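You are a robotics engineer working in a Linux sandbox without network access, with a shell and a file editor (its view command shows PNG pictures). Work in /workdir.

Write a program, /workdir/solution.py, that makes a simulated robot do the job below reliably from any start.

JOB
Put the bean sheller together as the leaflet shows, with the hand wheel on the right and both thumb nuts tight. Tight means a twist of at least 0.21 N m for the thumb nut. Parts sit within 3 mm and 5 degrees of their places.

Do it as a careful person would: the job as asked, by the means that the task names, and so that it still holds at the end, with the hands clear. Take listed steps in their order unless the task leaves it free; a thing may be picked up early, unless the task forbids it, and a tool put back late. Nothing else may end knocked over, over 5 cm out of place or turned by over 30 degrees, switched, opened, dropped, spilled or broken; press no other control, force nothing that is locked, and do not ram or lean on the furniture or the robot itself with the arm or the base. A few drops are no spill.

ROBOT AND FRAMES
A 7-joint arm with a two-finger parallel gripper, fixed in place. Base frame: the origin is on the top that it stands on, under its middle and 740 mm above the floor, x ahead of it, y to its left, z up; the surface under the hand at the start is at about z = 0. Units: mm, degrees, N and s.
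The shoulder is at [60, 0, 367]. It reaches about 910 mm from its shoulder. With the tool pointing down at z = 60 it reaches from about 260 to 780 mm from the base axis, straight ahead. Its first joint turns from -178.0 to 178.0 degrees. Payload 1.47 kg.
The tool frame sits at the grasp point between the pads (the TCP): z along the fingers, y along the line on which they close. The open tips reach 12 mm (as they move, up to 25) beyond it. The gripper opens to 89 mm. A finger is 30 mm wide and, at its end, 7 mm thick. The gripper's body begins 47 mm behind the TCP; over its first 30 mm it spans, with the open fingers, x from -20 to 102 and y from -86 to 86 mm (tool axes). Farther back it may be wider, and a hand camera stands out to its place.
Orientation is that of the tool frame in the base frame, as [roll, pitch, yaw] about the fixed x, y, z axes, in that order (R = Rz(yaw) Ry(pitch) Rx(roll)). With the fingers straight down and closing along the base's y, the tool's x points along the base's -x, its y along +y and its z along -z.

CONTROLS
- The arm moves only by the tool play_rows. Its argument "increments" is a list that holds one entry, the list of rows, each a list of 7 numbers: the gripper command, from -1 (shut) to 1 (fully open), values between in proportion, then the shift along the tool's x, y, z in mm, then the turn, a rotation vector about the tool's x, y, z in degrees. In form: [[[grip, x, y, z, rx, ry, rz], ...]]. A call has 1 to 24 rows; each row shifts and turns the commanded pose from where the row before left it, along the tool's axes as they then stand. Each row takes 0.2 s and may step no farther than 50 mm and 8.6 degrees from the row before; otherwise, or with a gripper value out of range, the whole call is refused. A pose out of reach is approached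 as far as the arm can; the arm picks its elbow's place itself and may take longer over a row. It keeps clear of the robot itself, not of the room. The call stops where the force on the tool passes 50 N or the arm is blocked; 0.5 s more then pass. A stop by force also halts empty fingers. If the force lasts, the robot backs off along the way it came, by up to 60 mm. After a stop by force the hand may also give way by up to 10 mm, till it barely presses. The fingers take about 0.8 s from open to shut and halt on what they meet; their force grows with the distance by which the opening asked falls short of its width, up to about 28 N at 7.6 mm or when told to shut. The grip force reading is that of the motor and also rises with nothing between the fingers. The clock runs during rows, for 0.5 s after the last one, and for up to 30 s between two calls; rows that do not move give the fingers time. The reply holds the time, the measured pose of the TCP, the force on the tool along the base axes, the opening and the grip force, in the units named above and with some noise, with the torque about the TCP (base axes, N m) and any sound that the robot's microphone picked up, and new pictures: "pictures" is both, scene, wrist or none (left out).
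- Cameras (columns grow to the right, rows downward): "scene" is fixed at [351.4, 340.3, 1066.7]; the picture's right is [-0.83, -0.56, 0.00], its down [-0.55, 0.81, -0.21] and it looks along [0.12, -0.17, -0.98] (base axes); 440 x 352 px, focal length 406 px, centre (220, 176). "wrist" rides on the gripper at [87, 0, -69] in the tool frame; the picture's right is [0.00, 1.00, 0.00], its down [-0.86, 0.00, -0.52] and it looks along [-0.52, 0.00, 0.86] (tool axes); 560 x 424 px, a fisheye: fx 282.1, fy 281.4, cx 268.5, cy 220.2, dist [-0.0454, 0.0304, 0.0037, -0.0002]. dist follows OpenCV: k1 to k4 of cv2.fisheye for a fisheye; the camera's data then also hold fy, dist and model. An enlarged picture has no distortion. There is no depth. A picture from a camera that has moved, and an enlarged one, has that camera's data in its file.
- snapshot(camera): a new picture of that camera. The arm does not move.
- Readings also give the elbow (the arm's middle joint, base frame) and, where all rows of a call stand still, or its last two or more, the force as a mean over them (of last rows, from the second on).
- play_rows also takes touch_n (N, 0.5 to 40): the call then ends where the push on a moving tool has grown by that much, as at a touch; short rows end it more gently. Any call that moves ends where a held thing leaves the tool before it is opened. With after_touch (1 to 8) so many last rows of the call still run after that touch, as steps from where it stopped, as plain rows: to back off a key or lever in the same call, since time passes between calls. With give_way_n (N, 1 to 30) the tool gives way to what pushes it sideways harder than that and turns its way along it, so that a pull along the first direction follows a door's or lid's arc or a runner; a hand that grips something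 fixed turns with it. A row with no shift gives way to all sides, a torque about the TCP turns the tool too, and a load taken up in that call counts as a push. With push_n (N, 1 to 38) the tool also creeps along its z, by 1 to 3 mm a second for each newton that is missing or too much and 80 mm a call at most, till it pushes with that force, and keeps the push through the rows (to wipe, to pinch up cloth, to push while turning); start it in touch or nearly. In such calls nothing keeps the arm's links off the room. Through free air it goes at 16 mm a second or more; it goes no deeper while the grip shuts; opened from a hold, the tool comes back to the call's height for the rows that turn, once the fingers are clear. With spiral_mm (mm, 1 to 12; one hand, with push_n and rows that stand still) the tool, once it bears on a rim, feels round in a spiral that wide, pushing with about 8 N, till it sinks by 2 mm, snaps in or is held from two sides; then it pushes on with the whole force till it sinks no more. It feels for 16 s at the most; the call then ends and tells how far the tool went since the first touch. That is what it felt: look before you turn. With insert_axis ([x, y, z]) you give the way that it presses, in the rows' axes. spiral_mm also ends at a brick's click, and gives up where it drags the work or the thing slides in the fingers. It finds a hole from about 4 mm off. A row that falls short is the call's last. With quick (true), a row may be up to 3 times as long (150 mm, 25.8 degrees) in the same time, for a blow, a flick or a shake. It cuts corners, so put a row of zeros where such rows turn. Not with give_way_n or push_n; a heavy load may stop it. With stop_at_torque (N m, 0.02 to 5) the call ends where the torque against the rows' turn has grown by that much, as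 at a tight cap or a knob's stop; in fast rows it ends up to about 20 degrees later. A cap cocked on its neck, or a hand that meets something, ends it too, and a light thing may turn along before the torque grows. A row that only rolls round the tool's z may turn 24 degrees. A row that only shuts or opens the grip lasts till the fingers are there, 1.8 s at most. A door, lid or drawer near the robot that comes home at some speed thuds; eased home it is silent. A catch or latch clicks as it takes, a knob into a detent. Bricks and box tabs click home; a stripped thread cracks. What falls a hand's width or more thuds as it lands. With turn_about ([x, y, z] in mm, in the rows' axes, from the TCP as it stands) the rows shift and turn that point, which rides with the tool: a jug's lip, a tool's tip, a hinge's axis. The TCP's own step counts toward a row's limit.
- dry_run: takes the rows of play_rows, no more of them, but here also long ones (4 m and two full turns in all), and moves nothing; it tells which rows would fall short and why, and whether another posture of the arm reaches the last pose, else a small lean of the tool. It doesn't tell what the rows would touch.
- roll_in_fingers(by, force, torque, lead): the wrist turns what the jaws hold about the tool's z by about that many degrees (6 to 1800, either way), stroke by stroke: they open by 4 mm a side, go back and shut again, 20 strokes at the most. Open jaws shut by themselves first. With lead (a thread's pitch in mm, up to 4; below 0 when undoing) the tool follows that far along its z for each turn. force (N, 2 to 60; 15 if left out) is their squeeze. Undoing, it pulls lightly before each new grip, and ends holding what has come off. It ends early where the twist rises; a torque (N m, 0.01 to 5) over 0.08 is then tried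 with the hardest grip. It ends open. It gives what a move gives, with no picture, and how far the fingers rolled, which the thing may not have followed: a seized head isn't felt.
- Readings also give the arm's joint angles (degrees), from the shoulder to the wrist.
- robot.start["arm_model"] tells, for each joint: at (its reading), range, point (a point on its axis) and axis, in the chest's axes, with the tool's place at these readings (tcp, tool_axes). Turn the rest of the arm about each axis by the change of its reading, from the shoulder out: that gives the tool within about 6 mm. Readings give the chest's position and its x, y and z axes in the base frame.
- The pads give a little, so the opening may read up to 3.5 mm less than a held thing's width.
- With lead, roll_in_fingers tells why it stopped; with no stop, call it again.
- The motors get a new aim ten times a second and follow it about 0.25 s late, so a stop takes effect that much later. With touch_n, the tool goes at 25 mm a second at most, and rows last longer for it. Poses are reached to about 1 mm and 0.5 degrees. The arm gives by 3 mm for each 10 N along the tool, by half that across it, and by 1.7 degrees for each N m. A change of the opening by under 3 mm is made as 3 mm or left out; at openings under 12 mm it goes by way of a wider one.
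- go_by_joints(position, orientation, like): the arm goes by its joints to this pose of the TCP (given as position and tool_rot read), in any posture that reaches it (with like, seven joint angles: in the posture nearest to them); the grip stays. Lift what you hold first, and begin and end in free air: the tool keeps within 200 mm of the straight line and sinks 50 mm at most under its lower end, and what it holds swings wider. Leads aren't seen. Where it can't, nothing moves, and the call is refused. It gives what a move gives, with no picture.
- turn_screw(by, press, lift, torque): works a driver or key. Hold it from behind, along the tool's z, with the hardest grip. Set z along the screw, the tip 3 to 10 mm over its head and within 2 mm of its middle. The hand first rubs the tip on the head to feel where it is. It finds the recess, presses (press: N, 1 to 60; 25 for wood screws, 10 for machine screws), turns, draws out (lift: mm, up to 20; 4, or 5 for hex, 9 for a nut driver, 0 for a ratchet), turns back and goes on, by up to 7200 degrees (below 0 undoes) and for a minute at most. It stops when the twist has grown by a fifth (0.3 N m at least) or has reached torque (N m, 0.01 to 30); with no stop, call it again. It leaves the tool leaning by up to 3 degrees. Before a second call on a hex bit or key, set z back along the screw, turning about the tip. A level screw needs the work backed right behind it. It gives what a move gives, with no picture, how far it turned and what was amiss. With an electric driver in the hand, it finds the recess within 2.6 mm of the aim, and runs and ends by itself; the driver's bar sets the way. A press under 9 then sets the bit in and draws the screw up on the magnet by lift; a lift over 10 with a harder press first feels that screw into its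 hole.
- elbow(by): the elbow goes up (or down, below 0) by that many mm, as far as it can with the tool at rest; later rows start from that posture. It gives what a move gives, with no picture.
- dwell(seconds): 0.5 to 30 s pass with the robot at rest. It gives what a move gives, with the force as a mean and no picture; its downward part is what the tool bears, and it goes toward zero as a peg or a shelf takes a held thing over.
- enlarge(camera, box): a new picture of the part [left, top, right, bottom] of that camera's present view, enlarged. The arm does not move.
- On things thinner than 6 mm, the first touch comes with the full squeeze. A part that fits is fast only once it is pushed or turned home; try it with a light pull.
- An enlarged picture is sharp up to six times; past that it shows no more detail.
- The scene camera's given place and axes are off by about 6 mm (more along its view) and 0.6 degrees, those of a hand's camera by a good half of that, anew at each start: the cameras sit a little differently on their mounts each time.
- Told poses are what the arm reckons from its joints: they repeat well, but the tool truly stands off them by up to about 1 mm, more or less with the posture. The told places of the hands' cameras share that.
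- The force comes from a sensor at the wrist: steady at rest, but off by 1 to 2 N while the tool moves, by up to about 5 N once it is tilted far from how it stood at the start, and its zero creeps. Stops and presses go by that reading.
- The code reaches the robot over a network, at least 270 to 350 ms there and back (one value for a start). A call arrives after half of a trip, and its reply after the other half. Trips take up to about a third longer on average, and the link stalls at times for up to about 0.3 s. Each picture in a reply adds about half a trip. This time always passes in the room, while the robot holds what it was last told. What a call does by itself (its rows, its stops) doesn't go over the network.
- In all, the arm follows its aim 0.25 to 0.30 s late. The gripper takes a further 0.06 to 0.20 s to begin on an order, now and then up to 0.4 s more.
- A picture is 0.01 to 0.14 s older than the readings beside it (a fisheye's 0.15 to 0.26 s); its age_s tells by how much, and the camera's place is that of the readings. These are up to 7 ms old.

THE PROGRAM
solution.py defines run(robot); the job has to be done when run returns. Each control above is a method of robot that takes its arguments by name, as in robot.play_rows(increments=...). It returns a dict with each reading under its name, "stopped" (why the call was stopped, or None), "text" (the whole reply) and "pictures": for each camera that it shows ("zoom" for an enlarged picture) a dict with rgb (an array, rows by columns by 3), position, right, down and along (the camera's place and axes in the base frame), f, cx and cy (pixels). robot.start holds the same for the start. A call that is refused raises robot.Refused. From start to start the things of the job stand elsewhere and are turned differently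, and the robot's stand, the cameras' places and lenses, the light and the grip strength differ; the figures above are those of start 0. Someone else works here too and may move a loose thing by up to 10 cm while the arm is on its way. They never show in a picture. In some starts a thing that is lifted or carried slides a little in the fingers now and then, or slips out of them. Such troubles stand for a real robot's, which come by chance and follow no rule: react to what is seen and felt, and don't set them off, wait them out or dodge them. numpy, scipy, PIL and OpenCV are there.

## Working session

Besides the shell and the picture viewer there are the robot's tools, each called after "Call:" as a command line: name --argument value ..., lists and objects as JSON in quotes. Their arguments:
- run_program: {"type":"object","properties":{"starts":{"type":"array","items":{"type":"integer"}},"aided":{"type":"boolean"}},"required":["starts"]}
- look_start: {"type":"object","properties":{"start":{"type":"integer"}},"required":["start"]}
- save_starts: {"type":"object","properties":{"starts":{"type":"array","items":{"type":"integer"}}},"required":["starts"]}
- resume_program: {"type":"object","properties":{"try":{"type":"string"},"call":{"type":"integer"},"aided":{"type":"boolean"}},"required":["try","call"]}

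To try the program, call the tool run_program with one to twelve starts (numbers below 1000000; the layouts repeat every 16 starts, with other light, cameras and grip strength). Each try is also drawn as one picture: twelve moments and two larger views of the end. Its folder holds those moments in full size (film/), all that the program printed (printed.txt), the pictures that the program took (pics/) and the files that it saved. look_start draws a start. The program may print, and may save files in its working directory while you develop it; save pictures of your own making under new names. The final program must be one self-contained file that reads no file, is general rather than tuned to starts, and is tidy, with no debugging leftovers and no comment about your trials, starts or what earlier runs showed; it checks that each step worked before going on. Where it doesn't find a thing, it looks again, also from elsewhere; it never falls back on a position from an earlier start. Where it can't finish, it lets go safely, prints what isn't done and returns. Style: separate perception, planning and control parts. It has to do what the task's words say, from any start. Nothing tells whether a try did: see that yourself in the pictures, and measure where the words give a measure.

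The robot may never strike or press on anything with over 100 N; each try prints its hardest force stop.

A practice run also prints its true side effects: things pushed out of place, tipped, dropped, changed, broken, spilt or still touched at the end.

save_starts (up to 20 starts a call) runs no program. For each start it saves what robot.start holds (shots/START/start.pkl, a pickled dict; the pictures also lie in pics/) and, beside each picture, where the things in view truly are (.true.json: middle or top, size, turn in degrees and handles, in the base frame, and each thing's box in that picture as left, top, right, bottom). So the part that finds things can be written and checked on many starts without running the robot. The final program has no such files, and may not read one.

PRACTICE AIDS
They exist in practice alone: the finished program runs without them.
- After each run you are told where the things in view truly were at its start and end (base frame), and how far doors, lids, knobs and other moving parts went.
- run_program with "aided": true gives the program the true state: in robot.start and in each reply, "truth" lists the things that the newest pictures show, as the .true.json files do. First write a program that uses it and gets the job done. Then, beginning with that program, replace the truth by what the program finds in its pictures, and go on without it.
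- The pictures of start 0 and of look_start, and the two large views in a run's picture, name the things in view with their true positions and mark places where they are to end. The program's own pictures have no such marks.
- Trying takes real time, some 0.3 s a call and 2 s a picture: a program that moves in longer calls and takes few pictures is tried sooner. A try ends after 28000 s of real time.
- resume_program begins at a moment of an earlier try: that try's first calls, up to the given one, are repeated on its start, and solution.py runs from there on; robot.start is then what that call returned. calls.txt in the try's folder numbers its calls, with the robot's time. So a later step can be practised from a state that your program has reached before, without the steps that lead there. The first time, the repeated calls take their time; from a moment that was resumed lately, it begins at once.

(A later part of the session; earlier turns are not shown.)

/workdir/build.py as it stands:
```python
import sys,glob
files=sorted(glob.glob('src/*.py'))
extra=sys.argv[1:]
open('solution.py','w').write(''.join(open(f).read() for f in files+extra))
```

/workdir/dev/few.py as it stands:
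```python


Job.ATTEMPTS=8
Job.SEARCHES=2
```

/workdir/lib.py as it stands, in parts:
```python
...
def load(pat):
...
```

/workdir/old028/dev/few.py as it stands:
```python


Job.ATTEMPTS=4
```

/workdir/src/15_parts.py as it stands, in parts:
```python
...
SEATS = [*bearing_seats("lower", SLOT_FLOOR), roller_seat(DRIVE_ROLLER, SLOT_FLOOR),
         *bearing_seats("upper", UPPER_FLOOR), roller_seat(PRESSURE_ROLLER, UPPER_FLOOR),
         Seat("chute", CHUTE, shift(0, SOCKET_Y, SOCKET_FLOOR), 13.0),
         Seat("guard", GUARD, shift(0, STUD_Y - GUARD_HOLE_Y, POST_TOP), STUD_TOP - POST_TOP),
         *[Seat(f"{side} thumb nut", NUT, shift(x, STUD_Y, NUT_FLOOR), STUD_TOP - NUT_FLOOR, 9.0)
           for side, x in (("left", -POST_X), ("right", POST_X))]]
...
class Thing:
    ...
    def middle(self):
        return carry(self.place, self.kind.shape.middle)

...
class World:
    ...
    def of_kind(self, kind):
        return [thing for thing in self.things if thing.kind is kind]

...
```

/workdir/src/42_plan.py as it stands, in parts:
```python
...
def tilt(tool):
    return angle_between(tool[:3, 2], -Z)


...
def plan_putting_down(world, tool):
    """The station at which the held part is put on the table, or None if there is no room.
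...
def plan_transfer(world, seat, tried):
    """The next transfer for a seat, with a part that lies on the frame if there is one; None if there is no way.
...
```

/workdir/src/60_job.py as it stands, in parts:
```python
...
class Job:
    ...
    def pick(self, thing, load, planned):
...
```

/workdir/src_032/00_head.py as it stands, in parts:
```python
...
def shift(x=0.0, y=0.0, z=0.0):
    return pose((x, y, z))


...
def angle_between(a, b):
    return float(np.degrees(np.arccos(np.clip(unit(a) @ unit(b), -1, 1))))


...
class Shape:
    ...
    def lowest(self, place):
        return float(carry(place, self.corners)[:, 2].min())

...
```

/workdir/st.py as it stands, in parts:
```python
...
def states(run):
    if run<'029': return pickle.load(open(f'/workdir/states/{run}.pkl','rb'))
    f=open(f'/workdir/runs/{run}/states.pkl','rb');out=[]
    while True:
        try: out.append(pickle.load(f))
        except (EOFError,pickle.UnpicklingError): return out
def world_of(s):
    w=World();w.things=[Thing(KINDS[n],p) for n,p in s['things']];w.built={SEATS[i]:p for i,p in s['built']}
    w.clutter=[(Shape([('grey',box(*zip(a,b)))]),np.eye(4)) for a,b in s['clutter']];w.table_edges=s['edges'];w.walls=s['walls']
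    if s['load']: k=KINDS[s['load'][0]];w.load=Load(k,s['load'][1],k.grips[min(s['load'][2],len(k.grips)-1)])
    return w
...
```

```bash
cd /workdir && cat src/42_plan.py
```

```text
# --------------------------------------------------------------------------
# Planning: free room, grips and routes
# --------------------------------------------------------------------------

TRAVEL_HEIGHT = 138.0
TALLEST_PART = 73.0
LIFT = 12.0
STEEPEST = 62.0
EASY = 9.0  # the cost up to which a pick is taken without first moving the part to a better spot
WIDEST_GAP = 5.0  # under a part that is let go over the table
INSPECT_HEIGHT, LOOK_HEIGHT, SWEEP_HEIGHT = 215.0, 330.0, 400.0
PRESS_OPENING = 13.5
NUT_OPENING = 35.0
NUT_TIPS = 7.0  # mm of the finger tips over the foot of a tight nut
BALL_RADII = np.array([radius for _, _, radius in ARM_BALLS], float)
TUCKED = posture(shift(400, 0, 400) @ turn(Z, 180) @ POINTING_DOWN)


@lru_cache(maxsize=None)
def hand_points(opening):
    fingers = finger_pieces(opening)
    return np.vstack([surface_points(fingers[0::3] + fingers[1::3], 5),
                      surface_points(fingers[2::3] + [HAND_BODY], 7), surface_points(HAND_FITTINGS, 14)])


@lru_cache(maxsize=None)
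def hand_corners(opening):
    return hand_points(opening)[ConvexHull(hand_points(opening)).vertices]


class Room:
    """Tells how much room the robot has to spare, beyond a margin round each thing, less `grace`."""
    AMPLE = 25.0

    def __init__(self, world, without=None, grace=0.0):
        margins = {FRAME: 1.0, REST: 2.0, LEAFLET: 4.0}
        solids = [(*thing.body, margins.get(thing.kind, 3.0)) for thing in world.things if thing is not without]
        solids += [(*body, 1.0) for body in world.built_bodies(without)] + [(*body, 6.0) for body in world.clutter]
        solids += [(*body, 2.0) for body in ROBOT_BASE]
        self.solids = [(shape, inverse(place), margin - grace) for shape, place, margin in solids]
        self.middles = np.array([carry(place, shape.middle) for shape, place, _ in solids])
        self.radii = np.array([shape.radius + margin for shape, _, margin in solids])
        self.walls = [(normal, offset + 15 - grace) for normal, offset in world.walls]

    def spare(self, points, radii=0.0):
        radii = np.broadcast_to(radii, len(points))
        least = min([self.AMPLE] + [(points @ normal - radii).min() - offset for normal, offset in self.walls])
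        nearest = np.clip(self.middles, points.min(0), points.max(0))
        close = np.linalg.norm(nearest - self.middles, axis=1) - self.radii - radii.max() < self.AMPLE
        for shape, to_shape, margin in itertools.compress(self.solids, close):
            if shape is ARM_BASE and radii.any():
                continue
            local = carry(to_shape, points)
            near = np.maximum(shape.low - local, local - shape.high).max(1) - radii - margin < least
            if near.any():
                least = min(least, (shape.distance(local[near]) - radii[near]).min() - margin)
        return least

    def for_hand(self, tool, opening):
        points = carry(tool, hand_points(round(opening)))
        return self.spare(points) if points[:, 2].min() > 1.5 else -1.0

    def for_load(self, tool, load):
        return self.spare(carry(tool @ load.place, load.kind.shape.skin)) if load else self.AMPLE

    def for_arm(self, joints):
        return self.spare(forward(joints)[1], BALL_RADII)

    def plainest(self, options):
        """The least awkward of these postures that leaves the arm room, or None."""
        ranked = options[awkwardness(options).argsort()]
        return next((joints for joints in ranked[:60:3] if self.for_arm(joints) > 5), None)


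def lowest_point(tool, opening, load=None):
    hand = carry(tool, hand_corners(round(opening)))[:, 2].min()
    return min(hand, load.kind.shape.lowest(tool @ load.place)) if load else hand


def raised(tool, opening, load=None):
    """The pose straight over or under this one at which the hand and its load are free to travel."""
    return shift(z=TRAVEL_HEIGHT - lowest_point(tool, opening, load)) @ tool


def tilt(tool):
    return angle_between(tool[:3, 2], -Z)


def between(start, end, step=15.0):
    count = int(np.linalg.norm(end[:3, 3] - start[:3, 3]) / step) + 1
    return [blend(start, end, i / count) for i in range(count + 1)]


@dataclass
class Station:
    """A pose for the tool among the things, and the pose and posture above from which it gets there."""
    tool: np.ndarray
    hover: np.ndarray
    joints: np.ndarray
    spare: float
    cost: float

    @property
    def near(self):
        """The pose on the way down from which on the hand may meet a loose thing."""
        return blend(self.tool, self.hover, min(TALLEST_PART / (self.hover - self.tool)[2, 3], 1))


def station(room, tool, hover, opening, low=None):
    """The station for a straight way between hover and tool, or None if that is blocked or out of reach."""
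    spare = room.AMPLE
    for place in between(tool, hover):
        spare = min(spare, room.for_hand(place, opening))
        if spare <= 0:
            return None
    low = room.plainest(postures(tool)) if low is None else low
    high = None if low is None else posture(hover, low)
    if high is None or posture_change(low, high) > 60:
        return None
    spare = min(spare, room.for_arm(low), room.for_arm(high))
    cost = (tilt(tool) / 25) ** 2 + awkwardness([low, high]).max() + 4 * (1 - min(spare / 15, 1)) ** 2
    return Station(tool, hover, high, spare, cost) if spare > 0 else None


def table_station(room, place, load, slanting=False):
    """The station at which a part is put down at this place, or picked up there, `slanting` along the fingers."""
    tool, opening = place @ inverse(load.place), load.grip.opening
    if tilt(tool) > STEEPEST:
        return None
    rise = max(TRAVEL_HEIGHT - lowest_point(tool, load.grip.width, load), 40)
    hover = tool @ shift(z=rise / tool[2, 2]) if slanting else shift(z=rise) @ tool
    found = station(room, tool, hover, opening)
    if (found and all(room.for_load(step, load) > -1.5 for step in between(shift(z=LIFT) @ tool, hover))
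            and all(keeps_off(load.kind, inverse(place) @ step, opening) for step in between(tool, hover)[1:5])):
        return found
    return None


def seat_station(room, place, load, seat):
    """The station at which a held part goes straight down to where it is let go."""
    tool = shift(z=seat.release) @ place @ inverse(load.place)
    hover = raised(tool, load.grip.opening, load)
    if tilt(tool) > seat.steepest or room.for_load(hover, load) <= 0:
        return None
    return station(room, tool, hover, load.grip.opening)


def deepest_push(room, tool, load):
    """How near to a seated pose the tool may push a part that drags, and so slides back in the fingers."""
    free = (height for height in range(-5, 50) if room.for_hand(shift(z=height) @ tool, load.grip.opening) > 0)
    return next(free, 50)


def press_station(room, place, near):
    """The station at which the finger tips, astride the posts, bear on a seated bearing's flanges."""
    stations = []
    for lean, flip in itertools.product((0, -8, 8, -16, 16, -30, 30), (90, -90)):
        tips = place @ shift(z=BEARING_HEIGHT) @ turn(X, lean) @ turn(Z, flip) @ POINTING_DOWN
        tool = shift(z=15 * np.sin(np.radians(abs(lean)))) @ tips @ shift(z=-tip_reach(PRESS_OPENING))
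        found = station(room, tool, raised(tool, PRESS_OPENING), PRESS_OPENING + 2)
        if found:
            stations.append((found.cost + 0.2 * abs(lean) + 0.004 * np.abs(found.joints - near).max(), found))
    return min(stations, key=lambda entry: entry[0])[1] if stations else None


def plan_strokes(room, place):
    """The station at which the strokes on a thumb nut begin, and how many degrees each may turn."""
    grip = place @ shift(z=NUT_TIPS + tip_reach(NUT_OPENING - 7)) @ POINTING_DOWN
    middle = room.plainest(np.vstack([postures(grip @ turn(Z, yaw)) for yaw in (0, 180)]) * (1, 1, 1, 1, 1, 1, 0))
    if middle is None:
        return None, 0
    stroke = [np.r_[middle[:6], last] for last in range(-130, 131, 10)]
    runs = itertools.groupby(stroke, lambda joints: room.for_hand(forward(joints)[0], NUT_OPENING) > 0)
    for run in sorted((list(run) for free, run in runs if free), key=len, reverse=True):
        for first, joints in enumerate(run[:-3]):
            tool = forward(joints)[0]
            found = station(room, tool, raised(tool, NUT_OPENING), NUT_OPENING, joints)
            if found:
                return found, 10 * (len(run) - first - 1)
    return None, 0


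def free_spots(world, room, thing):
    """Spots in easy reach with room for the part and for the hand above it, the nearer ones first."""
    spots = []
    for radius, bearing in itertools.product(range(280, 601, 30), range(-90, 91, 5)):
        spot = carry(pose(SHOULDER * X) @ turn(Z, bearing), radius * X)
        if all(spot @ normal - offset > 90 for normal, offset in world.table_edges):
            low = room.spare(np.array([spot + 20 * Z]), max(thing.kind.shape.radius, 30) + 20)
            high = room.spare(circle(spot + 110 * Z, 75), 25)
            if min(low, high) > 0:
                way = np.linalg.norm(spot - thing.middle) + np.linalg.norm(spot - world.frame.middle)
                spots.append((0.1 * way - 3 * (low + high) + 0.3 * abs(radius - 400), spot))
    chosen = []
    for _, spot in sorted(spots, key=lambda entry: entry[0]):
        if all(np.linalg.norm(spot - other) > 70 for other in chosen):
            chosen.append(spot)
    return chosen[:6]


def keeps_off(kind, tool, opening):
    """Whether the hand keeps off a part, for a pose of the tool in the part's frame."""
    return kind.shape.distance(carry(tool, hand_points(round(opening)))).min() > 1.0


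@lru_cache(maxsize=None)
def clears(kind, grip):
    """Whether only the pads' faces come near the part."""
    return keeps_off(kind, grip.tool, grip.width + 5)


@lru_cache(maxsize=None)
def serves_to_build(kind, grip):
    """Whether a grip fits, and keeps the part far enough from the hand camera to leave a view of the frame."""
    return grip.fits and kind.shape.distance(carry(grip.tool, CAMERA_ON_TOOL[None, :3, 3]))[0] > 48


def held_by(kind, grip):
    return Load(kind, inverse(grip.tool), grip)


def pick_station(room, kind, place, grip):
    """The station at which a part is picked up by a grip, or None."""
    if not clears(kind, grip):
        return None
    load = held_by(kind, grip)
    return table_station(room, place, load, slanting=True) or table_station(room, place, load)


def transfer_options(grips, start, goals, steepest):
    """The ways to take a part from one pose to any of some others that keep the hand off the table, cheapest first.

    Each is the least that it can cost, the grip, the goal, and the gap under the part at which it is let go.
    """
    levels, level_of = np.unique(np.round([start, *goals], 4)[:, 2], axis=0, return_inverse=True)
    tilts, heights = np.zeros((2, len(grips), len(levels)))
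    for row, grip in enumerate(grips):
        tilts[row] = np.degrees(np.arccos(np.clip(-levels[:, :3] @ grip.tool[:3, 2], -1, 1)))
        heights[row] = (carry(grip.tool, hand_corners(round(grip.opening))) @ levels[:, :3].T).min(0) + levels[:, 3]
    tilts, heights = tilts[:, level_of.ravel()], heights[:, level_of.ravel()]
    gaps = np.maximum(2.5 - heights[:, 1:], 0)
    costs = np.array([grip.cost for grip in grips])[:, None] + gaps / 2 + (tilts[:, :1] ** 2 + tilts[:, 1:] ** 2) / 25 ** 2
    rows, columns = np.nonzero((tilts[:, :1] < STEEPEST) & (heights[:, :1] > 1.5) & (tilts[:, 1:] < steepest) & (gaps < WIDEST_GAP))
    for option in costs[rows, columns].argsort():
        row, column = rows[option], columns[option]
        yield costs[row, column], grips[row], goals[column], gaps[row, column]


@lru_cache(maxsize=None)
def turning_grips(kind, rank):
    """A few easy grips that take a part from one of its resting attitudes to one that is nearer to upright."""
    goals = [kind.lying(attitude) @ same for attitude in kind.resting[:rank] for same in kind.alike]
    by_direction = {}
    for _, grip, _, _ in transfer_options(kind.grips, kind.lying(kind.resting[rank]), goals, STEEPEST - 3):
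        if len(by_direction) < 6 and clears(kind, grip):
            by_direction.setdefault(tuple(grip.tool[:3, 2].round(1)), grip)
    return list(by_direction.values())


def resting_places(world, room, thing):
    """Sets of poses for a part at free spots: the upright ones first, then others from which it can be turned on."""
    kind, spots = thing.kind, free_spots(world, room, thing)

    def cost_of_turning(place, rank):
        picks = (pick_station(room, kind, place, grip) for grip in turning_grips(kind, rank))
        return next((pick.cost for pick in picks if pick), np.inf)

    for rank, attitude in enumerate(kind.resting):
        places = [pose(spot) @ turn(Z, yaw) @ kind.lying(attitude) for spot in spots for yaw in range(0, 360, 45)]
        if rank:
            costs = [cost_of_turning(place, rank) for place in places]
            places = [place for place, cost in zip(places, costs) if cost <= max(min(costs), EASY - 1)]
        yield list({tuple((place @ same).round(2).flat): place @ same for place in places for same in kind.alike}.values())


def plan_putting_down(world, tool):
    """The station at which the held part is put on the table, or None if there is no room.

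    If the hand reaches lower than the part, it lets go with a small gap under that.
    """
    room, load = Room(world), world.load
    choices = itertools.tee(resting_places(world, room, Thing(load.kind, tool @ load.place)))
    for widest, sets in zip((WIDEST_GAP + 4, 25), choices):
        for goals in sets:
            gaps = [max(2.5 - lowest_point(goal @ inverse(load.place), load.grip.opening), 2) for goal in goals]
            stations = [found for goal, gap in zip(goals, gaps)
                        if gap < widest and (found := table_station(room, shift(z=gap) @ goal, load))]
            if stations:
                return min(stations, key=lambda found: found.cost)
    return None


@dataclass
class Transfer:
    """One pick, and the pose in the frame that the part goes to; None if it is only to be laid down better."""
    thing: Thing
    load: Load
    pick: Station
    place: np.ndarray
    cost: float


def transfer_for(world, room, thing, seat, shunned, dearest_pick):
    """The cheapest way to take a part to a seat or, failing that, to where it lies better; or None."""
    kind = thing.kind
    pick = lru_cache(maxsize=None)(partial(pick_station, room, kind, thing.place))

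    def cheapest(grips, goals, put, steepest):
        puts, best = {}, (np.inf, None, None)
        for least, grip, goal, gap in transfer_options(grips, thing.place, goals, steepest):
            if least >= best[0] - 1:
                break
            if pick(grip) and pick(grip).cost < dearest_pick:
                key = (grip.width, *np.round(goal @ grip.tool, 1).flat)
                if key not in puts:
                    puts[key] = put(room, shift(z=gap) @ goal, held_by(kind, grip))
                if puts[key] and (cost := grip.cost + gap / 2 + pick(grip).cost + puts[key].cost) < best[0]:
                    best = cost, grip, goal
        return best

    grips, frame = [grip for grip in kind.grips if grip not in shunned], world.frame.place
    cost, grip, goal = cheapest([grip for grip in grips if serves_to_build(kind, grip)],
                                [frame @ seat.place @ same for same in kind.alike],
                                partial(seat_station, seat=seat), seat.steepest - 3)
    if grip:
        return Transfer(thing, held_by(kind, grip), pick(grip), inverse(frame) @ goal, cost)
    for goals in resting_places(world, room, thing):
        cost, grip, _ = cheapest(grips, goals, table_station, STEEPEST - 3)
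        if grip:
            return Transfer(thing, held_by(kind, grip), pick(grip), None, cost + 20)
    return None


def plan_transfer(world, seat, tried):
    """The next transfer for a seat, with a part that lies on the frame if there is one; None if there is no way.

    `tried` lists the grips that were used before, each with the middle of its part at the time.
    """
    def shunned(part):
        return [grip for grip, middle in tried if np.linalg.norm(middle - part.middle) < 5]

    parts = world.of_kind(seat.kind)
    on_frame = [part for part in parts if (np.abs(carry(inverse(world.frame.place), part.middle)) < FRAME.shape.high + 25).all()]
    for choice, (grace, dearest_pick) in itertools.product((on_frame, parts), ((0, EASY), (0, np.inf), (2.5, np.inf))):
        transfers = [transfer_for(world, Room(world, part, grace), part, seat, shunned(part), dearest_pick) for part in choice]
        if any(transfers):
            return min(filter(None, transfers), key=lambda transfer: transfer.cost)
    return None


def over_table(azimuth, radius, height):
    """The tool pointing down at a place given about the arm's first axis, with the camera to its left."""
    return pose(SHOULDER * X) @ turn(Z, azimuth) @ shift(radius, 0, height) @ turn(Z, 90) @ POINTING_DOWN


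def sweep(room, radius, roll, arm):
    """Postures along an arc high over the table, beginning at the end that is nearer to the hand."""
    tools = [over_table(azimuth, radius, SWEEP_HEIGHT) @ turn(Z, roll) for azimuth in range(-98, 95, 24)]
    arc = [joints for tool in tools if room.for_hand(tool, arm.opening) > 20
           and (joints := posture(tool)) is not None and room.for_arm(joints) > 20]
    return arc[::-1] if heading(arm.tool[:3, 3] - SHOULDER) > 0 else arc


def lookouts(room, target, opening, screens=(), height=LOOK_HEIGHT):
    """Postures from which the hand camera sees a point well, each from another side.

    Those come first from which the (shape, pose) pairs in `screens` hide least of what is round the point.
    """
    def hidden(joints):
        eye = (forward(joints)[0] @ CAMERA_ON_TOOL)[:3, 3]
        rays = unit(circle(target, 12) - eye)
        return round(3 * np.mean(depth_along(screens, eye, rays) < np.linalg.norm(target - eye) - 15))

    way, found = target - SHOULDER, []
    radius = np.clip(np.hypot(*way[:2]), 330, 600)
    bases = [posture(over_table(heading(way) + aside, radius - back, height))
             for back, aside in ((0, 0), (80, 0), (0, 15), (0, -15), (160, 0), (0, 30), (0, -30))]
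    for last in (0, 120, -120, 60, -60):
        for joints in (np.r_[base[:6], last] for base in bases if base is not None):
            tool = forward(joints)[0]
            right, down, along = carry(inverse(tool @ CAMERA_ON_TOOL), target)
            in_view = -0.8 * along < down < 0.1 * along and np.hypot(right, down) < along
            if in_view and min(room.for_hand(tool, opening), room.for_arm(joints)) > 10:
                found.append(joints)
                break
    return sorted(found, key=hidden)


def plan_route(room, start, end, opening, load=None):
    """Postures that lead from one posture to another by straight moves of the joints, or None."""
    def spare(joints):
        tool, balls = forward(joints)
        return min(room.for_hand(tool, opening), room.for_load(tool, load), room.spare(balls, BALL_RADII),
                   lowest_point(tool, opening, load) - TRAVEL_HEIGHT + 16)

    def free(a, b):
        if (*a, *b) not in tested:
            wanted = min(8.0, spare(a) - 1, spare(b) - 1)
            count = int(np.abs((b - a) * (1, 1, 1, 1, 0.5, 0.5, 0.25)).max() / 1.5) + 2
            tested[(*a, *b)] = all(spare(joints) > wanted for joints in np.linspace(a, b, count)[1:-1])
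        return tested[(*a, *b)]

    def escapes(joints):
        tool, tucked = forward(joints)[0], np.r_[heading(forward(joints)[0][:3, 3] - SHOULDER), TUCKED[1:6], joints[6]]
        higher = [(posture(shift(z=rise) @ tool, joints), rise) for rise in (40, 100, 180, 260)]
        ways = [([], 0)] + [([high], rise) for high, rise in higher if high is not None and spare(high) > 0]
        if spare(tucked) > 0:
            ways += [(way + [tucked], cost + 300) for way, cost in ways]
        return ways

    if spare(end) < -3:
        return None
    tested = {}
    pairs = sorted(itertools.product(escapes(start), escapes(end)), key=lambda pair: pair[0][1] + pair[1][1])
    for (out, _), (back, _) in pairs:
        route = [start, *out, *back[::-1], end]
        if all(free(a, b) for a, b in zip(route, route[1:])):
            return [joints for a, b in zip(route, route[1:])
                    for joints in np.linspace(a, b, int(np.abs(b - a)[:4].max() / 50) + 2)[1:]]
    return None
```

```bash
cd /workdir && cat src/50_arm.py src/55_scout.py; cat p1.py p4.py lg.sh
```

```text
# --------------------------------------------------------------------------
# Control: the arm, the fingers and the hand camera
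# --------------------------------------------------------------------------

class Trouble(Exception):
    """A step did not work."""


class Blocked(Trouble):
    """The arm has no free way to where it should go, and has not moved."""


class Lost(Trouble):
    """A thing is nowhere to be seen."""


class Arm:
    """Moves the robot and keeps its readings; `aim` is the pose that it was last told."""
    FULL_OPENING = 88.8
    GIVE, SIDE_GIVE = 0.3, 0.15  # mm that the arm yields for each newton, along the tool and across it

    def __init__(self, robot):
        self.robot, self.command = robot, 1.0
        self._note(robot.start)
        self.aim, self.zero = self.tool, self.wrench
        self.camera = Camera(robot.start["pictures"]["wrist"])
        self.camera_on_tool = inverse(self.tool) @ self.camera.told

    def _note(self, reply):
        self.tool = pose(reply["position"], Rotation.from_euler("xyz", reply["tool_rot"], degrees=True).as_matrix())
        self.joints = np.array(reply["joint angles"], float)
        self.wrench = np.r_[reply.get("mean force", reply["force"]), reply["moment"]]
        self.opening, self.stopped, self.at_rest = reply["grip_width"], reply["stopped"], False

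    @property
    def emptied(self):
        """Whether the last move ended because something left the fingers."""
        return "left the tool" in (self.stopped or "")

    def _near(self, target, distance, angle):
        miss = offset_between(target, self.tool, target[:3, 3])
        return np.linalg.norm(miss[:3]) < distance and np.linalg.norm(miss[3:]) < np.radians(angle)

    def _play(self, places, **options):
        """Play one row for each pose. Rows count to a tenth, so each makes up for the rounding before it."""
        rows, start = [], self.aim
        for place in places:
            change = inverse(self.aim) @ place
            row = np.round(np.r_[change[:3, 3], np.degrees(rotation_vector(change))], 1)
            self.aim = self.aim @ twist(np.r_[row[:3], np.radians(row[3:])])
            rows.append([self.command, *row.tolist()])
        self._note(self.robot.play_rows(increments=[rows], **options))
        if self.stopped and "row's line" in self.stopped:
            way = self.aim[:3, 3] - start[:3, 3]
            self.aim = blend(start, self.aim, (self.tool[:3, 3] - start[:3, 3]) @ way / max(way @ way, 1e-6))
        elif self.stopped:
            self.aim = self.tool
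        return not self.stopped

    def line(self, target, step=30.0, **options):
        """Go straight to a pose, in rows no longer than `step`, and tell whether the tool got there."""
        way = offset_between(self.aim, target, self.aim[:3, 3])
        count = int(max(np.linalg.norm(way[:3]) / step, np.degrees(np.linalg.norm(way[3:])) / 6)) + 1
        places = [blend(self.aim, target, (i + 1) / count) for i in range(count)]
        if not all(self._play(places[first:first + 24], **options) for first in range(0, count, 24)):
            return False
        if not self._near(target, 2.5, 1.5):
            self.settle()
        return self._near(target, 2.5, 1.5)

    def roll(self, degrees, advance=0.0, **options):
        """Turn about the tool's own axis while advancing along it."""
        count = int(abs(degrees) / 20) + 1
        shares = np.arange(1, count + 1) / count
        return self._play([self.aim @ shift(z=advance * share) @ turn(Z, degrees * share) for share in shares], **options)

    def roll_back(self, start):
        """Go back to a pose from which the tool has rolled on, by the way that it came."""
        rolled = (heading((inverse(start) @ self.aim)[:3, 0]) + 30) % 360 - 30
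        count = int(abs(rolled) / 22) + 1
        drift = self.aim @ turn(Z, -rolled)
        self._play([drift @ turn(Z, rolled * share) for share in np.linspace(1, 0, count + 1)[1:]] + [start])

    def sink_to(self, target, point, play):
        """Come down the last millimetres to a pose, keeping a point that rides on the tool over its place.

        The joints hold their line best on a way straight down, so misses are worked off on that way, and
        only those beyond `play`, which is given along the fingers' line of closing and across it.
        """
        axes = turn(Z, heading(target[:3, 1]))[:3, :2]
        self.line(shift(z=max(self.aim[2, 3] - target[2, 3], 5)) @ target, 10)
        self.tare()
        for rounds_left in (2, 1, 0):
            for _ in range(12):
                miss = (carry(target, point) - carry(self.tool, point)) @ axes
                if self.tool[2, 3] < target[2, 3] + 0.6 or self.push[2] > 6:
                    break
                self._play([pose(axes @ np.where(np.abs(miss) > play, 0.8 * miss, 0) - 1.2 * Z) @ self.aim])
            if not rounds_left or (np.abs(miss) < 1.5 * np.array(play)).all():
                return
            self._play([shift(z=5) @ self.aim])

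    def push_on(self, step, row, yielding=False):
        """Push `step` mm further down in rows no longer than `row`, if `yielding` with what pushes sideways."""
        aside = np.clip(self.push[:2] * self.SIDE_GIVE, -2, 2) * yielding
        target, count = shift(*aside, -step) @ self.aim, int(np.ceil(step / row))
        self._play([blend(self.aim, target, (i + 1) / count) for i in range(count)])
        return not self.stopped or self.emptied

    def push_down(self, height, most, slowly_below):
        """Push down until the tool is as low as `height` or the force reaches `most`."""
        for _ in range(80):
            left = self.tool[2, 3] - height
            step = np.clip(min((most + 3 - self.push[2]) * self.GIVE, left + 1), 1.5, 4)
            row = 0.5 if self.tool[2, 3] < slowly_below else 2
            if left < 0.4 or self.push[2] >= most or not self.push_on(step, row, yielding=True):
                break

    def lever(self, point):
        """How far beside a point, on its level, the upward force on the tool bears."""
        moment = 1000 * self.push[3:] + np.cross(self.tool[:3, 3] - point, self.push[:3])
        return np.cross(Z, moment) / max(self.push[2], 1)

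    def ease_off(self):
        """Take back a push, so that the tool stays where it is but no longer presses."""
        self.line(pose(self.tool[:3, 3], self.aim[:3, :3]), 4)

    def feel_down_to(self, height):
        """Go straight down, gently, as far as this height or the first touch."""
        self.line(shift(z=height - self.aim[2, 3]) @ self.aim, 3, touch_n=4)

    def rise_to(self, height):
        """Go straight up, and on from there if something leaves the fingers on the way."""
        for _ in range(3):
            self.line(shift(z=max(height - self.aim[2, 3], 0)) @ self.aim)
            if not self.emptied:
                break

    def _by_joints(self, joints):
        target = forward(joints)[0]
        self._note(self.robot.go_by_joints(
            position=target[:3, 3].tolist(), like=joints.tolist(),
            orientation=Rotation.from_matrix(target[:3, :3]).as_euler("xyz", degrees=True).tolist()))
        self.aim = self.tool if self.stopped else target
        if not self._near(target, 3, 2):
            self.settle()
        return self._near(target, 3, 2)

    def _short_swing(self, joints):
        try:
            arrived = self._by_joints(joints)
        except self.robot.Refused:
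            arrived = self.line(forward(joints)[0])
        return arrived and posture_change(self.joints, joints) < 30

    def swing(self, joints):
        """Go to a posture by the joints, in short stages if that is refused, and tell whether the arm got there."""
        try:
            return self._by_joints(joints)
        except self.robot.Refused:
            stages = np.linspace(self.joints, joints, int(np.abs(joints - self.joints).max() / 25) + 2)[1:]
            return all(self._short_swing(stage) for stage in stages)

    def settle(self):
        """Let the arm come to rest."""
        if not self.at_rest:
            self._note(self.robot.dwell(seconds=0.5))
            self.at_rest = True
            if not self._near(self.aim, 0.9, 0.7) and np.linalg.norm(self.push[:3]) < 2.5:
                self.aim = self.tool

    def tare(self, readings=1):
        self.settle()
        wrenches = [self.wrench]
        while len(wrenches) < readings:
            self.at_rest = False
            self.settle()
            wrenches.append(self.wrench)
        self.zero = np.mean(wrenches, axis=0)

    @property
    def push(self):
        """The force and torque on the tool since it was last tared."""
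        return self.wrench - self.zero

    def open_to(self, width):
        self.command = round(float(np.clip(2 * width / self.FULL_OPENING - 1, -1, 1)), 2)
        self._play([self.aim])

    def shut(self):
        self.open_to(0)

    def _view(self, reply, name):
        return View(reply["pictures"][name], self.camera.mount, [(hand_shape(round(self.opening)), self.tool)])

    def look(self):
        self.settle()
        return self._view(self.robot.snapshot(camera="wrist"), "wrist")

    def look_closely(self, points, margin):
        """An enlarged picture of these points and the margin (mm) round them."""
        self.settle()
        camera = self.camera
        camera.told = self.tool @ self.camera_on_tool
        pixels = camera.project(points)
        middle = (pixels.min(0) + pixels.max(0)) / 2
        if not camera.shows(middle, 5):
            return self.look()
        half = np.maximum(np.ptp(pixels, axis=0) / 2 + margin * camera.pixels_per_mm(points.mean(0)), 35)
        corners = np.r_[np.maximum(middle - half, 0), np.minimum(middle + half, camera.size)]
        return self._view(self.robot.enlarge(camera="wrist", box=corners.astype(int).tolist()), "zoom")


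def holds(arm, load):
    return arm.opening > min(load.grip.width - 6, 8)


def check_load(arm, world):
    if world.load and not holds(arm, world.load):
        name, world.load = world.load.kind.name, None
        raise Trouble(f"the {name} slipped out of the fingers")


def travel(arm, world, joints):
    """Go to a posture by a free route."""
    route = plan_route(Room(world), arm.joints, joints, arm.opening, world.load)
    if route is None:
        raise Blocked("the arm has no free way")
    for step in route:
        arrived = arm.swing(step)
        check_load(arm, world)
        if not arrived:
            raise Trouble("the arm did not get where it was sent")


# --------------------------------------------------------------------------
# Control: looking for things and measuring them
# --------------------------------------------------------------------------

class Scout:
    """Takes the pictures that keep the world up to date."""
    KINDS = (GUARD, DRIVE_ROLLER, PRESSURE_ROLLER, REST, BEARING, NUT, CHUTE)
    SWEEPS = ((380, 0), (500, 0), (420, 180))  # the radius of the hand's arc, and the camera's turn

    def __init__(self, arm, world):
        self.arm, self.world = arm, world
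        self.palette, self.calibrated = None, False

    def held(self):
        load = self.world.load
        return [(load.kind.shape, self.arm.tool @ load.place)] if load else []

    def survey(self, seat):
        """Find all things afresh, and look again from elsewhere while a part for the seat is missing."""
        world, untouched = self.world, self.palette is None
        views = self.look_round() if untouched else []
        for radius, roll in self.SWEEPS:
            for joints in sweep(Room(world), radius, roll, self.arm):
                with suppress(Blocked):
                    travel(self.arm, world, joints)
                    views.append(self.look())
            if views and self.identify(views, seat, untouched) and (seat in world.built or world.of_kind(seat.kind)):
                return
        raise Lost(f"the frame or a {seat.kind.name} is not to be seen")

    def look(self):
        view = self.arm.look()
        view.hidden_by += self.held()
        return view

    def look_round(self):
        """Learn the table's colour and the walls' places from where the hand starts."""
        self.arm.rise_to(SWEEP_HEIGHT)
        views = []
        for last in (-120, 0, 120):
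            self.arm.swing(np.r_[self.arm.joints[:6], last])
            views.append(self.look())
        self.palette = Palette(views)
        self.chart(views)
        return views

    def chart(self, views):
        """Chart the table, taking all on it for clutter but the leaflets and the frame as it was last seen."""
        world = self.world
        for view in views:
            view.mount = self.arm.camera.mount
        chart = Chart(views, self.palette)
        leaflets = chart.leaflets()
        chart.claim([leaflet.body for leaflet in leaflets])
        world.things, world.clutter = world.of_kind(FRAME) + leaflets, chart.clutter()
        world.table_edges, world.walls = chart.edges, chart.walls
        return chart

    def identify(self, views, seat, untouched):
        """Work out what the views show, with a closer look at what is new; False if the frame is not among them."""
        world, earlier = self.world, self.world.things
        chart = self.chart(views)
        frame = self.find(FRAME, chart, [], upright=True)
        if frame is None:
            return False
        world.things = world.of_kind(LEAFLET) + [frame]
        if not self.calibrated:
            self.calibrate()
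            chart = self.chart(views)
        chart.add_layers(np.linalg.norm(chart.cells - frame.middle, axis=-1) < 140, (80, 105, 130))
        chart.claim([frame.body] + world.built_bodies())
        for kind in self.KINDS:
            for thing in earlier:
                if thing.kind is kind and agreement(thing, chart.views, chart.labels) > CONVINCING:
                    world.things.append(thing)
                    chart.claim([thing.body])
        world.clutter = chart.clutter()
        if not untouched and seat not in world.built and world.lacking(seat.kind) > 0:
            self.look_for_arrival(seat, chart)
        for kind in self.KINDS:
            tried = []
            while world.lacking(kind) > 0 and (thing := self.find(kind, chart, tried, untouched or not kind.tumbled)):
                world.things.append(thing)
                chart.claim([thing.body])
        world.clutter = chart.clutter()
        return True

    def look_for_arrival(self, seat, chart):
        """See whether a missing part has fallen into its seat."""
        with suppress(Blocked):
            fit = self.inspect(seat, seat.place)
            if fit.support > seat.shown:
                self.world.built[seat] = seat.place
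                chart.claim([(seat.kind.shape, fit.place)])

    def find(self, kind, chart, tried, upright):
        """Look closely at the likely spots for a kind of thing until one shows it, noting those that don't."""
        world = self.world
        near = world.frame.middle if world.of_kind(FRAME) else 400 * X
        spots = sorted(chart.spots(kind), key=lambda spot: abs(np.log(spot[1]))
                       + np.linalg.norm(spot[0].mean(0) - near) / 300)
        for cells, _ in spots:
            middle = cells.mean(0)
            if len(tried) < 8 and all(np.linalg.norm(middle - other) > kind.shape.radius + 10 for other in tried):
                if thing := self.examine(kind, chart, cells, upright):
                    return thing
                tried.append(middle)
        return None

    def examine(self, kind, chart, cells, upright):
        """The thing of this kind at a patch of cells, or None. One view may do if it is sure to be `upright`."""
        world, middle, views = self.world, cells.mean(0), []
        riders = world.riders if kind is FRAME else lambda place: []
        for joints in lookouts(Room(world), middle, self.arm.opening, chart.known)[:3]:
            with suppress(Blocked):
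                travel(self.arm, world, joints)
                views.append(self.arm.look_closely(np.vstack([cells, circle(middle, kind.shape.radius)]), 22))
                views[-1].hidden_by += self.held()
                if upright and (thing := chart.standing(kind, middle, views[-1], riders)):
                    return thing
        return chart.fallen(kind, middle, views) if kind.tumbled and len(views) > 1 else None

    def calibrate(self):
        """Find the camera's true seat on the hand, from pictures of the frame."""
        frame, views = self.world.frame, []
        for joints in sorted(lookouts(Room(self.world), frame.middle, self.arm.opening)[:3], key=lambda j: -j[6]):
            travel(self.arm, self.world, joints)
            views.append(self.arm.look_closely(carry(frame.place, FRAME.shape.corners), 16))
        self.arm.camera.mount, frame.place = calibrate(FRAME.shape, frame.place, views)
        self.calibrated = True

    def measure(self, thing):
        """Measure a thing afresh from where the hand is."""
        shape, others = thing.kind.shape, self.world.bodies(thing) + self.held()
        view = self.arm.look_closely(carry(thing.place, shape.corners), 14)
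        fit = track(shape, thing.place, view, others, ON_TABLE, ((4, 0), (9, 6)))
        if fit.support < CONVINCING:
            raise Trouble(f"the {thing.kind.name} is not where it was")
        thing.place = fit.place

    def _fit_load(self, view):
        (shape, guess), = self.held()
        between_pads = Leeway((2.5, 2.5, 0.5), (0.7, 0.7, 3), self.arm.tool[:3, [2, 0, 1]])
        fit = track(shape, guess, view, self.world.bodies(), between_pads, ((0, 0), (6, 8), (14, 30)))
        if fit.support < 0.3:
            raise Trouble(f"the {self.world.load.kind.name} has moved in the fingers")
        self.world.load.place = inverse(self.arm.tool) @ fit.place

    def measure_load(self):
        """Measure how the held part sits between the pads."""
        self.arm.settle()
        check_load(self.arm, self.world)
        (shape, guess), = self.held()
        self._fit_load(self.arm.look_closely(carry(guess, shape.corners), 14))

    def align(self):
        """Measure the held part and the frame just under it in one picture, where their errors cancel."""
        self.arm.settle()
        check_load(self.arm, self.world)
        frame, ((shape, guess),) = self.world.frame, self.held()
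        corners = carry(guess, shape.corners)
        view = self.arm.look_closely(np.vstack([corners, corners - 14 * Z]), 16)
        self._fit_load(view)
        frame.place = refine(FRAME.shape, frame.place, [view], self.world.bodies(frame) + self.held(),
                             Leeway((1, 1, 0.3), (0.03, 0.03, 0.1))).place

    def inspect(self, seat, place):
        """The best fit for a part that is in a seat, at its pose `place` in the frame, or on its way there."""
        arm, world, shape = self.arm, self.world, seat.kind.shape
        middle = carry(world.frame.place @ place, shape.middle)
        if np.linalg.norm(arm.tool[:3, 3] - middle) > 190 or np.linalg.norm((arm.tool[:3, 3] - middle)[:2]) > 60:
            postures_near = lookouts(Room(world), middle, arm.opening, world.bodies(seat), INSPECT_HEIGHT)
            if not postures_near:
                raise Blocked("the camera can't get a view of it")
            travel(arm, world, postures_near[0])
        self.measure(world.frame)
        seated, others = world.frame.place @ place, world.bodies(seat)
        corners = carry(seated, shape.corners)
        view = arm.look_closely(np.vstack([corners, corners + seat.entry * Z]), 12)
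        fits = [refine(shape, shift(z=height) @ seated, [view], others, Leeway((0.5, 0.5, 2), (1.5, 1.5, 1.5)))
                for height in np.arange(0, seat.entry + 3, 3)]
        return max(fits, key=lambda fit: fit.support)
# offline planning test on the saved "bring" states
from st import *
for run in sys.argv[1:]:
    for name,arg,b,a,r in states(run):
        if name!='bring': continue
        w=world_of(b);seat=SEATS[arg]
        if w.load or not w.of_kind(seat.kind): print(run,seat.name,'none');continue
        t0=time.time();t=plan_transfer(w,seat,[])
        odd=[f'{angle_between(p.place[:3,2],Z):.0f}@{carry(inverse(w.frame.place),p.middle).round()}' for p in w.of_kind(seat.kind) if angle_between(p.place[:3,2],Z)>10]
        if t is None or t.place is None or odd or time.time()-t0>4 or t.cost>8: print(run,seat.name,f'{time.time()-t0:.1f}s',odd,t and (round(t.cost,1),'fit' if t.place is not None else 'stage',round(tilt(t.pick.tool)),t.load.grip.width,round(t.pick.spare,1)),flush=True)
# regrasp chains for parts that lie in any resting attitude
from st import *
S=[s for s in states('032_start188') if s[0]=='bring']
rng=np.random.default_rng(int(sys.argv[2]) if len(sys.argv)>2 else 0)
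for kind in [KINDS[n] for n in sys.argv[1].split(',')]:
    name,arg,b,a,r=[s for s in S if SEATS[s[1]].kind is kind][-1 if kind is not NUT else 2]
    seat=SEATS[arg]
    extra={GUARD:[turn(X,90),turn(X,-90),turn(X,180),turn(X,140),turn(X,-140)]}.get(kind,[])
    for att in kind.resting[1:]+extra:
      for rep in range(3):
        w=world_of(b);w.things=[t for t in w.things if t.kind is not kind]
        spot=[(400,-136,0),(520,-250,0),(300,-300,0)][rep]
        th=Thing(kind,pose(spot)@turn(Z,rng.uniform(0,360))@kind.lying(att));w.things.append(th);out=[];t0=time.time()
        for step in range(4):
            t=plan_transfer(w,seat,[])
            if t is None: out.append('NONE');break
            if t.place is not None: out.append(f'fit t{tilt(t.pick.tool):.0f}');break
            w.things.remove(th);w.load=t.load
            st=plan_putting_down(w,t.pick.hover)
            if st is None: out.append('NOROOM');break
            P=st.tool@t.load.place;gap=kind.shape.lowest(P);drop=gap-carry(st.tool,hand_points(round(t.load.grip.width)))[:,2].min()
            th=Thing(kind,shift(z=-gap)@P);w.things.append(th);w.load=None
            out.append(f'pick t{tilt(t.pick.tool):.0f} w{t.load.grip.width} put t{tilt(st.tool):.0f} gap{gap:.0f} drop{max(drop,0):.0f} -> lean {angle_between(P[:3,2],Z):.0f}')
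        print(kind.name,f'lean {angle_between(att[:3,2],Z):.0f}',' | '.join(out),f'{time.time()-t0:.0f}s',flush=True)
#!/bin/bash
# lg.sh RUN START [from-regex] [max lines]
grep -vE "SWING|TROUBLE in (bring|find|survey|take_stock|align)|  measure |push_down|calibrate" runs/$1_start$2/log.txt | awk '!/_best/ || /TILT|BAD/' | sed 's/stopped in row [0-9]*: //; s/; the commanded pose is now the measured one//; s/\. / /g; s/  */ /g; s/\[ /[/g; s/leaflets .* frame/frame/; s/ walls.*//; s/'"'"'//g' | awk -v p="${3:-.}" '$0~p{f=1} f' | cut -c1-${5:-220} | head -${4:-60}
```

```bash
cd /workdir && cat st.py | head -40; cat > p8.py <<'E'
# regrasp chains from recorded states with an odd part
from st import *
for run in sys.argv[1:]:
    seen=set()
    for name,arg,b,a,r in states(run):
        if name!='bring': continue
        w=world_of(b);seat=SEATS[arg];kind=seat.kind
        odd=[p for p in w.of_kind(kind) if angle_between(p.place[:3,2],Z)>20]
        if w.load or not odd: continue
        th=odd[0];key=tuple((th.middle/10).round())
        if key in seen: continue
        seen.add(key)
        w.things=[t for t in w.things if t.kind is not kind]+[th];out=[];t0=time.time();tried=[]
        for step in range(6):
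            t=plan_transfer(w,seat,tried)
            if t is None: out.append('NONE');break
            tried.append((t.load.grip,t.thing.middle))
            if t.place is not None: out.append(f'fit t{tilt(t.pick.tool):.0f}');break
            w.things.remove(th);w.load=t.load
            st=plan_putting_down(w,t.pick.hover)
            if st is None: out.append('NOROOM');break
            P=st.tool@t.load.place;gap=kind.shape.lowest(P)
            th=Thing(kind,shift(z=-gap)@P);w.things.append(th);w.load=None
            out.append(f'pick t{tilt(t.pick.tool):.0f} c{t.pick.cost:.1f} put t{tilt(st.tool):.0f} gap{gap:.0f} -> lean {angle_between(P[:3,2],Z):.0f} at {th.middle.round()}')
        print(run,kind.name,key,' | '.join(out),f'{time.time()-t0:.0f}s',flush=True)
E
python3 build.py && timeout 550 python3 p8.py 031_start177 032_start188
```

```text
from lib import *
KINDS={k.name:k for k in (FRAME,REST,LEAFLET,BEARING,DRIVE_ROLLER,PRESSURE_ROLLER,CHUTE,GUARD,NUT)}
def states(run):
    if run<'029': return pickle.load(open(f'/workdir/states/{run}.pkl','rb'))
    f=open(f'/workdir/runs/{run}/states.pkl','rb');out=[]
    while True:
        try: out.append(pickle.load(f))
        except (EOFError,pickle.UnpicklingError): return out
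def world_of(s):
    w=World();w.things=[Thing(KINDS[n],p) for n,p in s['things']];w.built={SEATS[i]:p for i,p in s['built']}
    w.clutter=[(Shape([('grey',box(*zip(a,b)))]),np.eye(4)) for a,b in s['clutter']];w.table_edges=s['edges'];w.walls=s['walls']
    if s['load']: k=KINDS[s['load'][0]];w.load=Load(k,s['load'][1],k.grips[min(s['load'][2],len(k.grips)-1)])
    return w
def view(p,mount): return View(p,mount,[(hand_shape(round(p['opening'])),p['tool'])])
def six(a,b,axes=np.eye(3),pivot=None):
    d=offset_between(a,b,a[:3,3] if pivot is None else pivot);return np.r_[d[:3]@axes,np.degrees(d[3:]@axes)].round(1)
def fitim(im,w=500,h=400):
    k=min(w/im.shape[1],h/im.shape[0]);return cv2.resize(im,None,fx=k,fy=k,interpolation=cv2.INTER_AREA)
def text(im,t): cv2.putText(im,t,(5,18),0,.5,(255,0,0),2);return im
031_start177 bearing (np.float64(39.0), np.float64(-23.0), np.float64(1.0)) pick t2 c0.3 put t7 gap2 -> lean 180 at [ 60. 400.  14.] | pick t60 c7.6 put t30 gap2 -> lean 90 at [ 60. 370.  10.] | pick t53 c6.3 put t43 gap4 -> lean 68 at [ 60. 400.  17.] | pick t23 c2.2 put t45 gap2 -> lean 0 at [ 60. 550.  14.] | fit t0 36s
031_start177 bearing (np.float64(43.0), np.float64(-22.0), np.float64(1.0)) pick t0 c0.1 put t0 gap2 -> lean 180 at [ 60. 400.  14.] | pick t38 c2.3 put t52 gap2 -> lean 90 at [ 60. 340.  10.] | pick t0 c0.0 put t0 gap2 -> lean 90 at [ 60. 550.  10.] | pick t45 c6.7 put t45 gap2 -> lean 0 at [ 60. 430.  14.] | fit t0 34s
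032_start188 thumb nut (np.float64(40.0), np.float64(-14.0), np.float64(1.0)) pick t53 c6.5 put t38 gap4 -> lean 90 at [289. 328.  14.] | pick t52 c7.1 put t38 gap2 -> lean 0 at [364. 304.   9.] | fit t0 14s
032_start188 thumb nut (np.float64(44.0), np.float64(-26.0), np.float64(1.0)) pick t60 c6.5 put t30 gap2 -> lean 90 at [289. 328.  14.] | pick t52 c7.1 put t38 gap2 -> lean 0 at [364. 304.   9.] | fit t0 15s
032_start188 thumb nut (np.float64(42.0), np.float64(-22.0), np.float64(1.0)) pick t1 c0.2 put t0 gap2 -> lean 180 at [364. 304.   9.] | pick t60 c6.6 put t30 gap2 -> lean 90 at [197. 376.  14.] | pick t37 c5.7 put t52 gap2 -> lean 0 at [375. 375.   9.] | fit t0 35s
```

```bash
cd /workdir && python3 build.py dev/tap.py dev/few.py && python3 -c "import ast;ast.parse(open('solution.py').read())"
```

```text
(no output)
```

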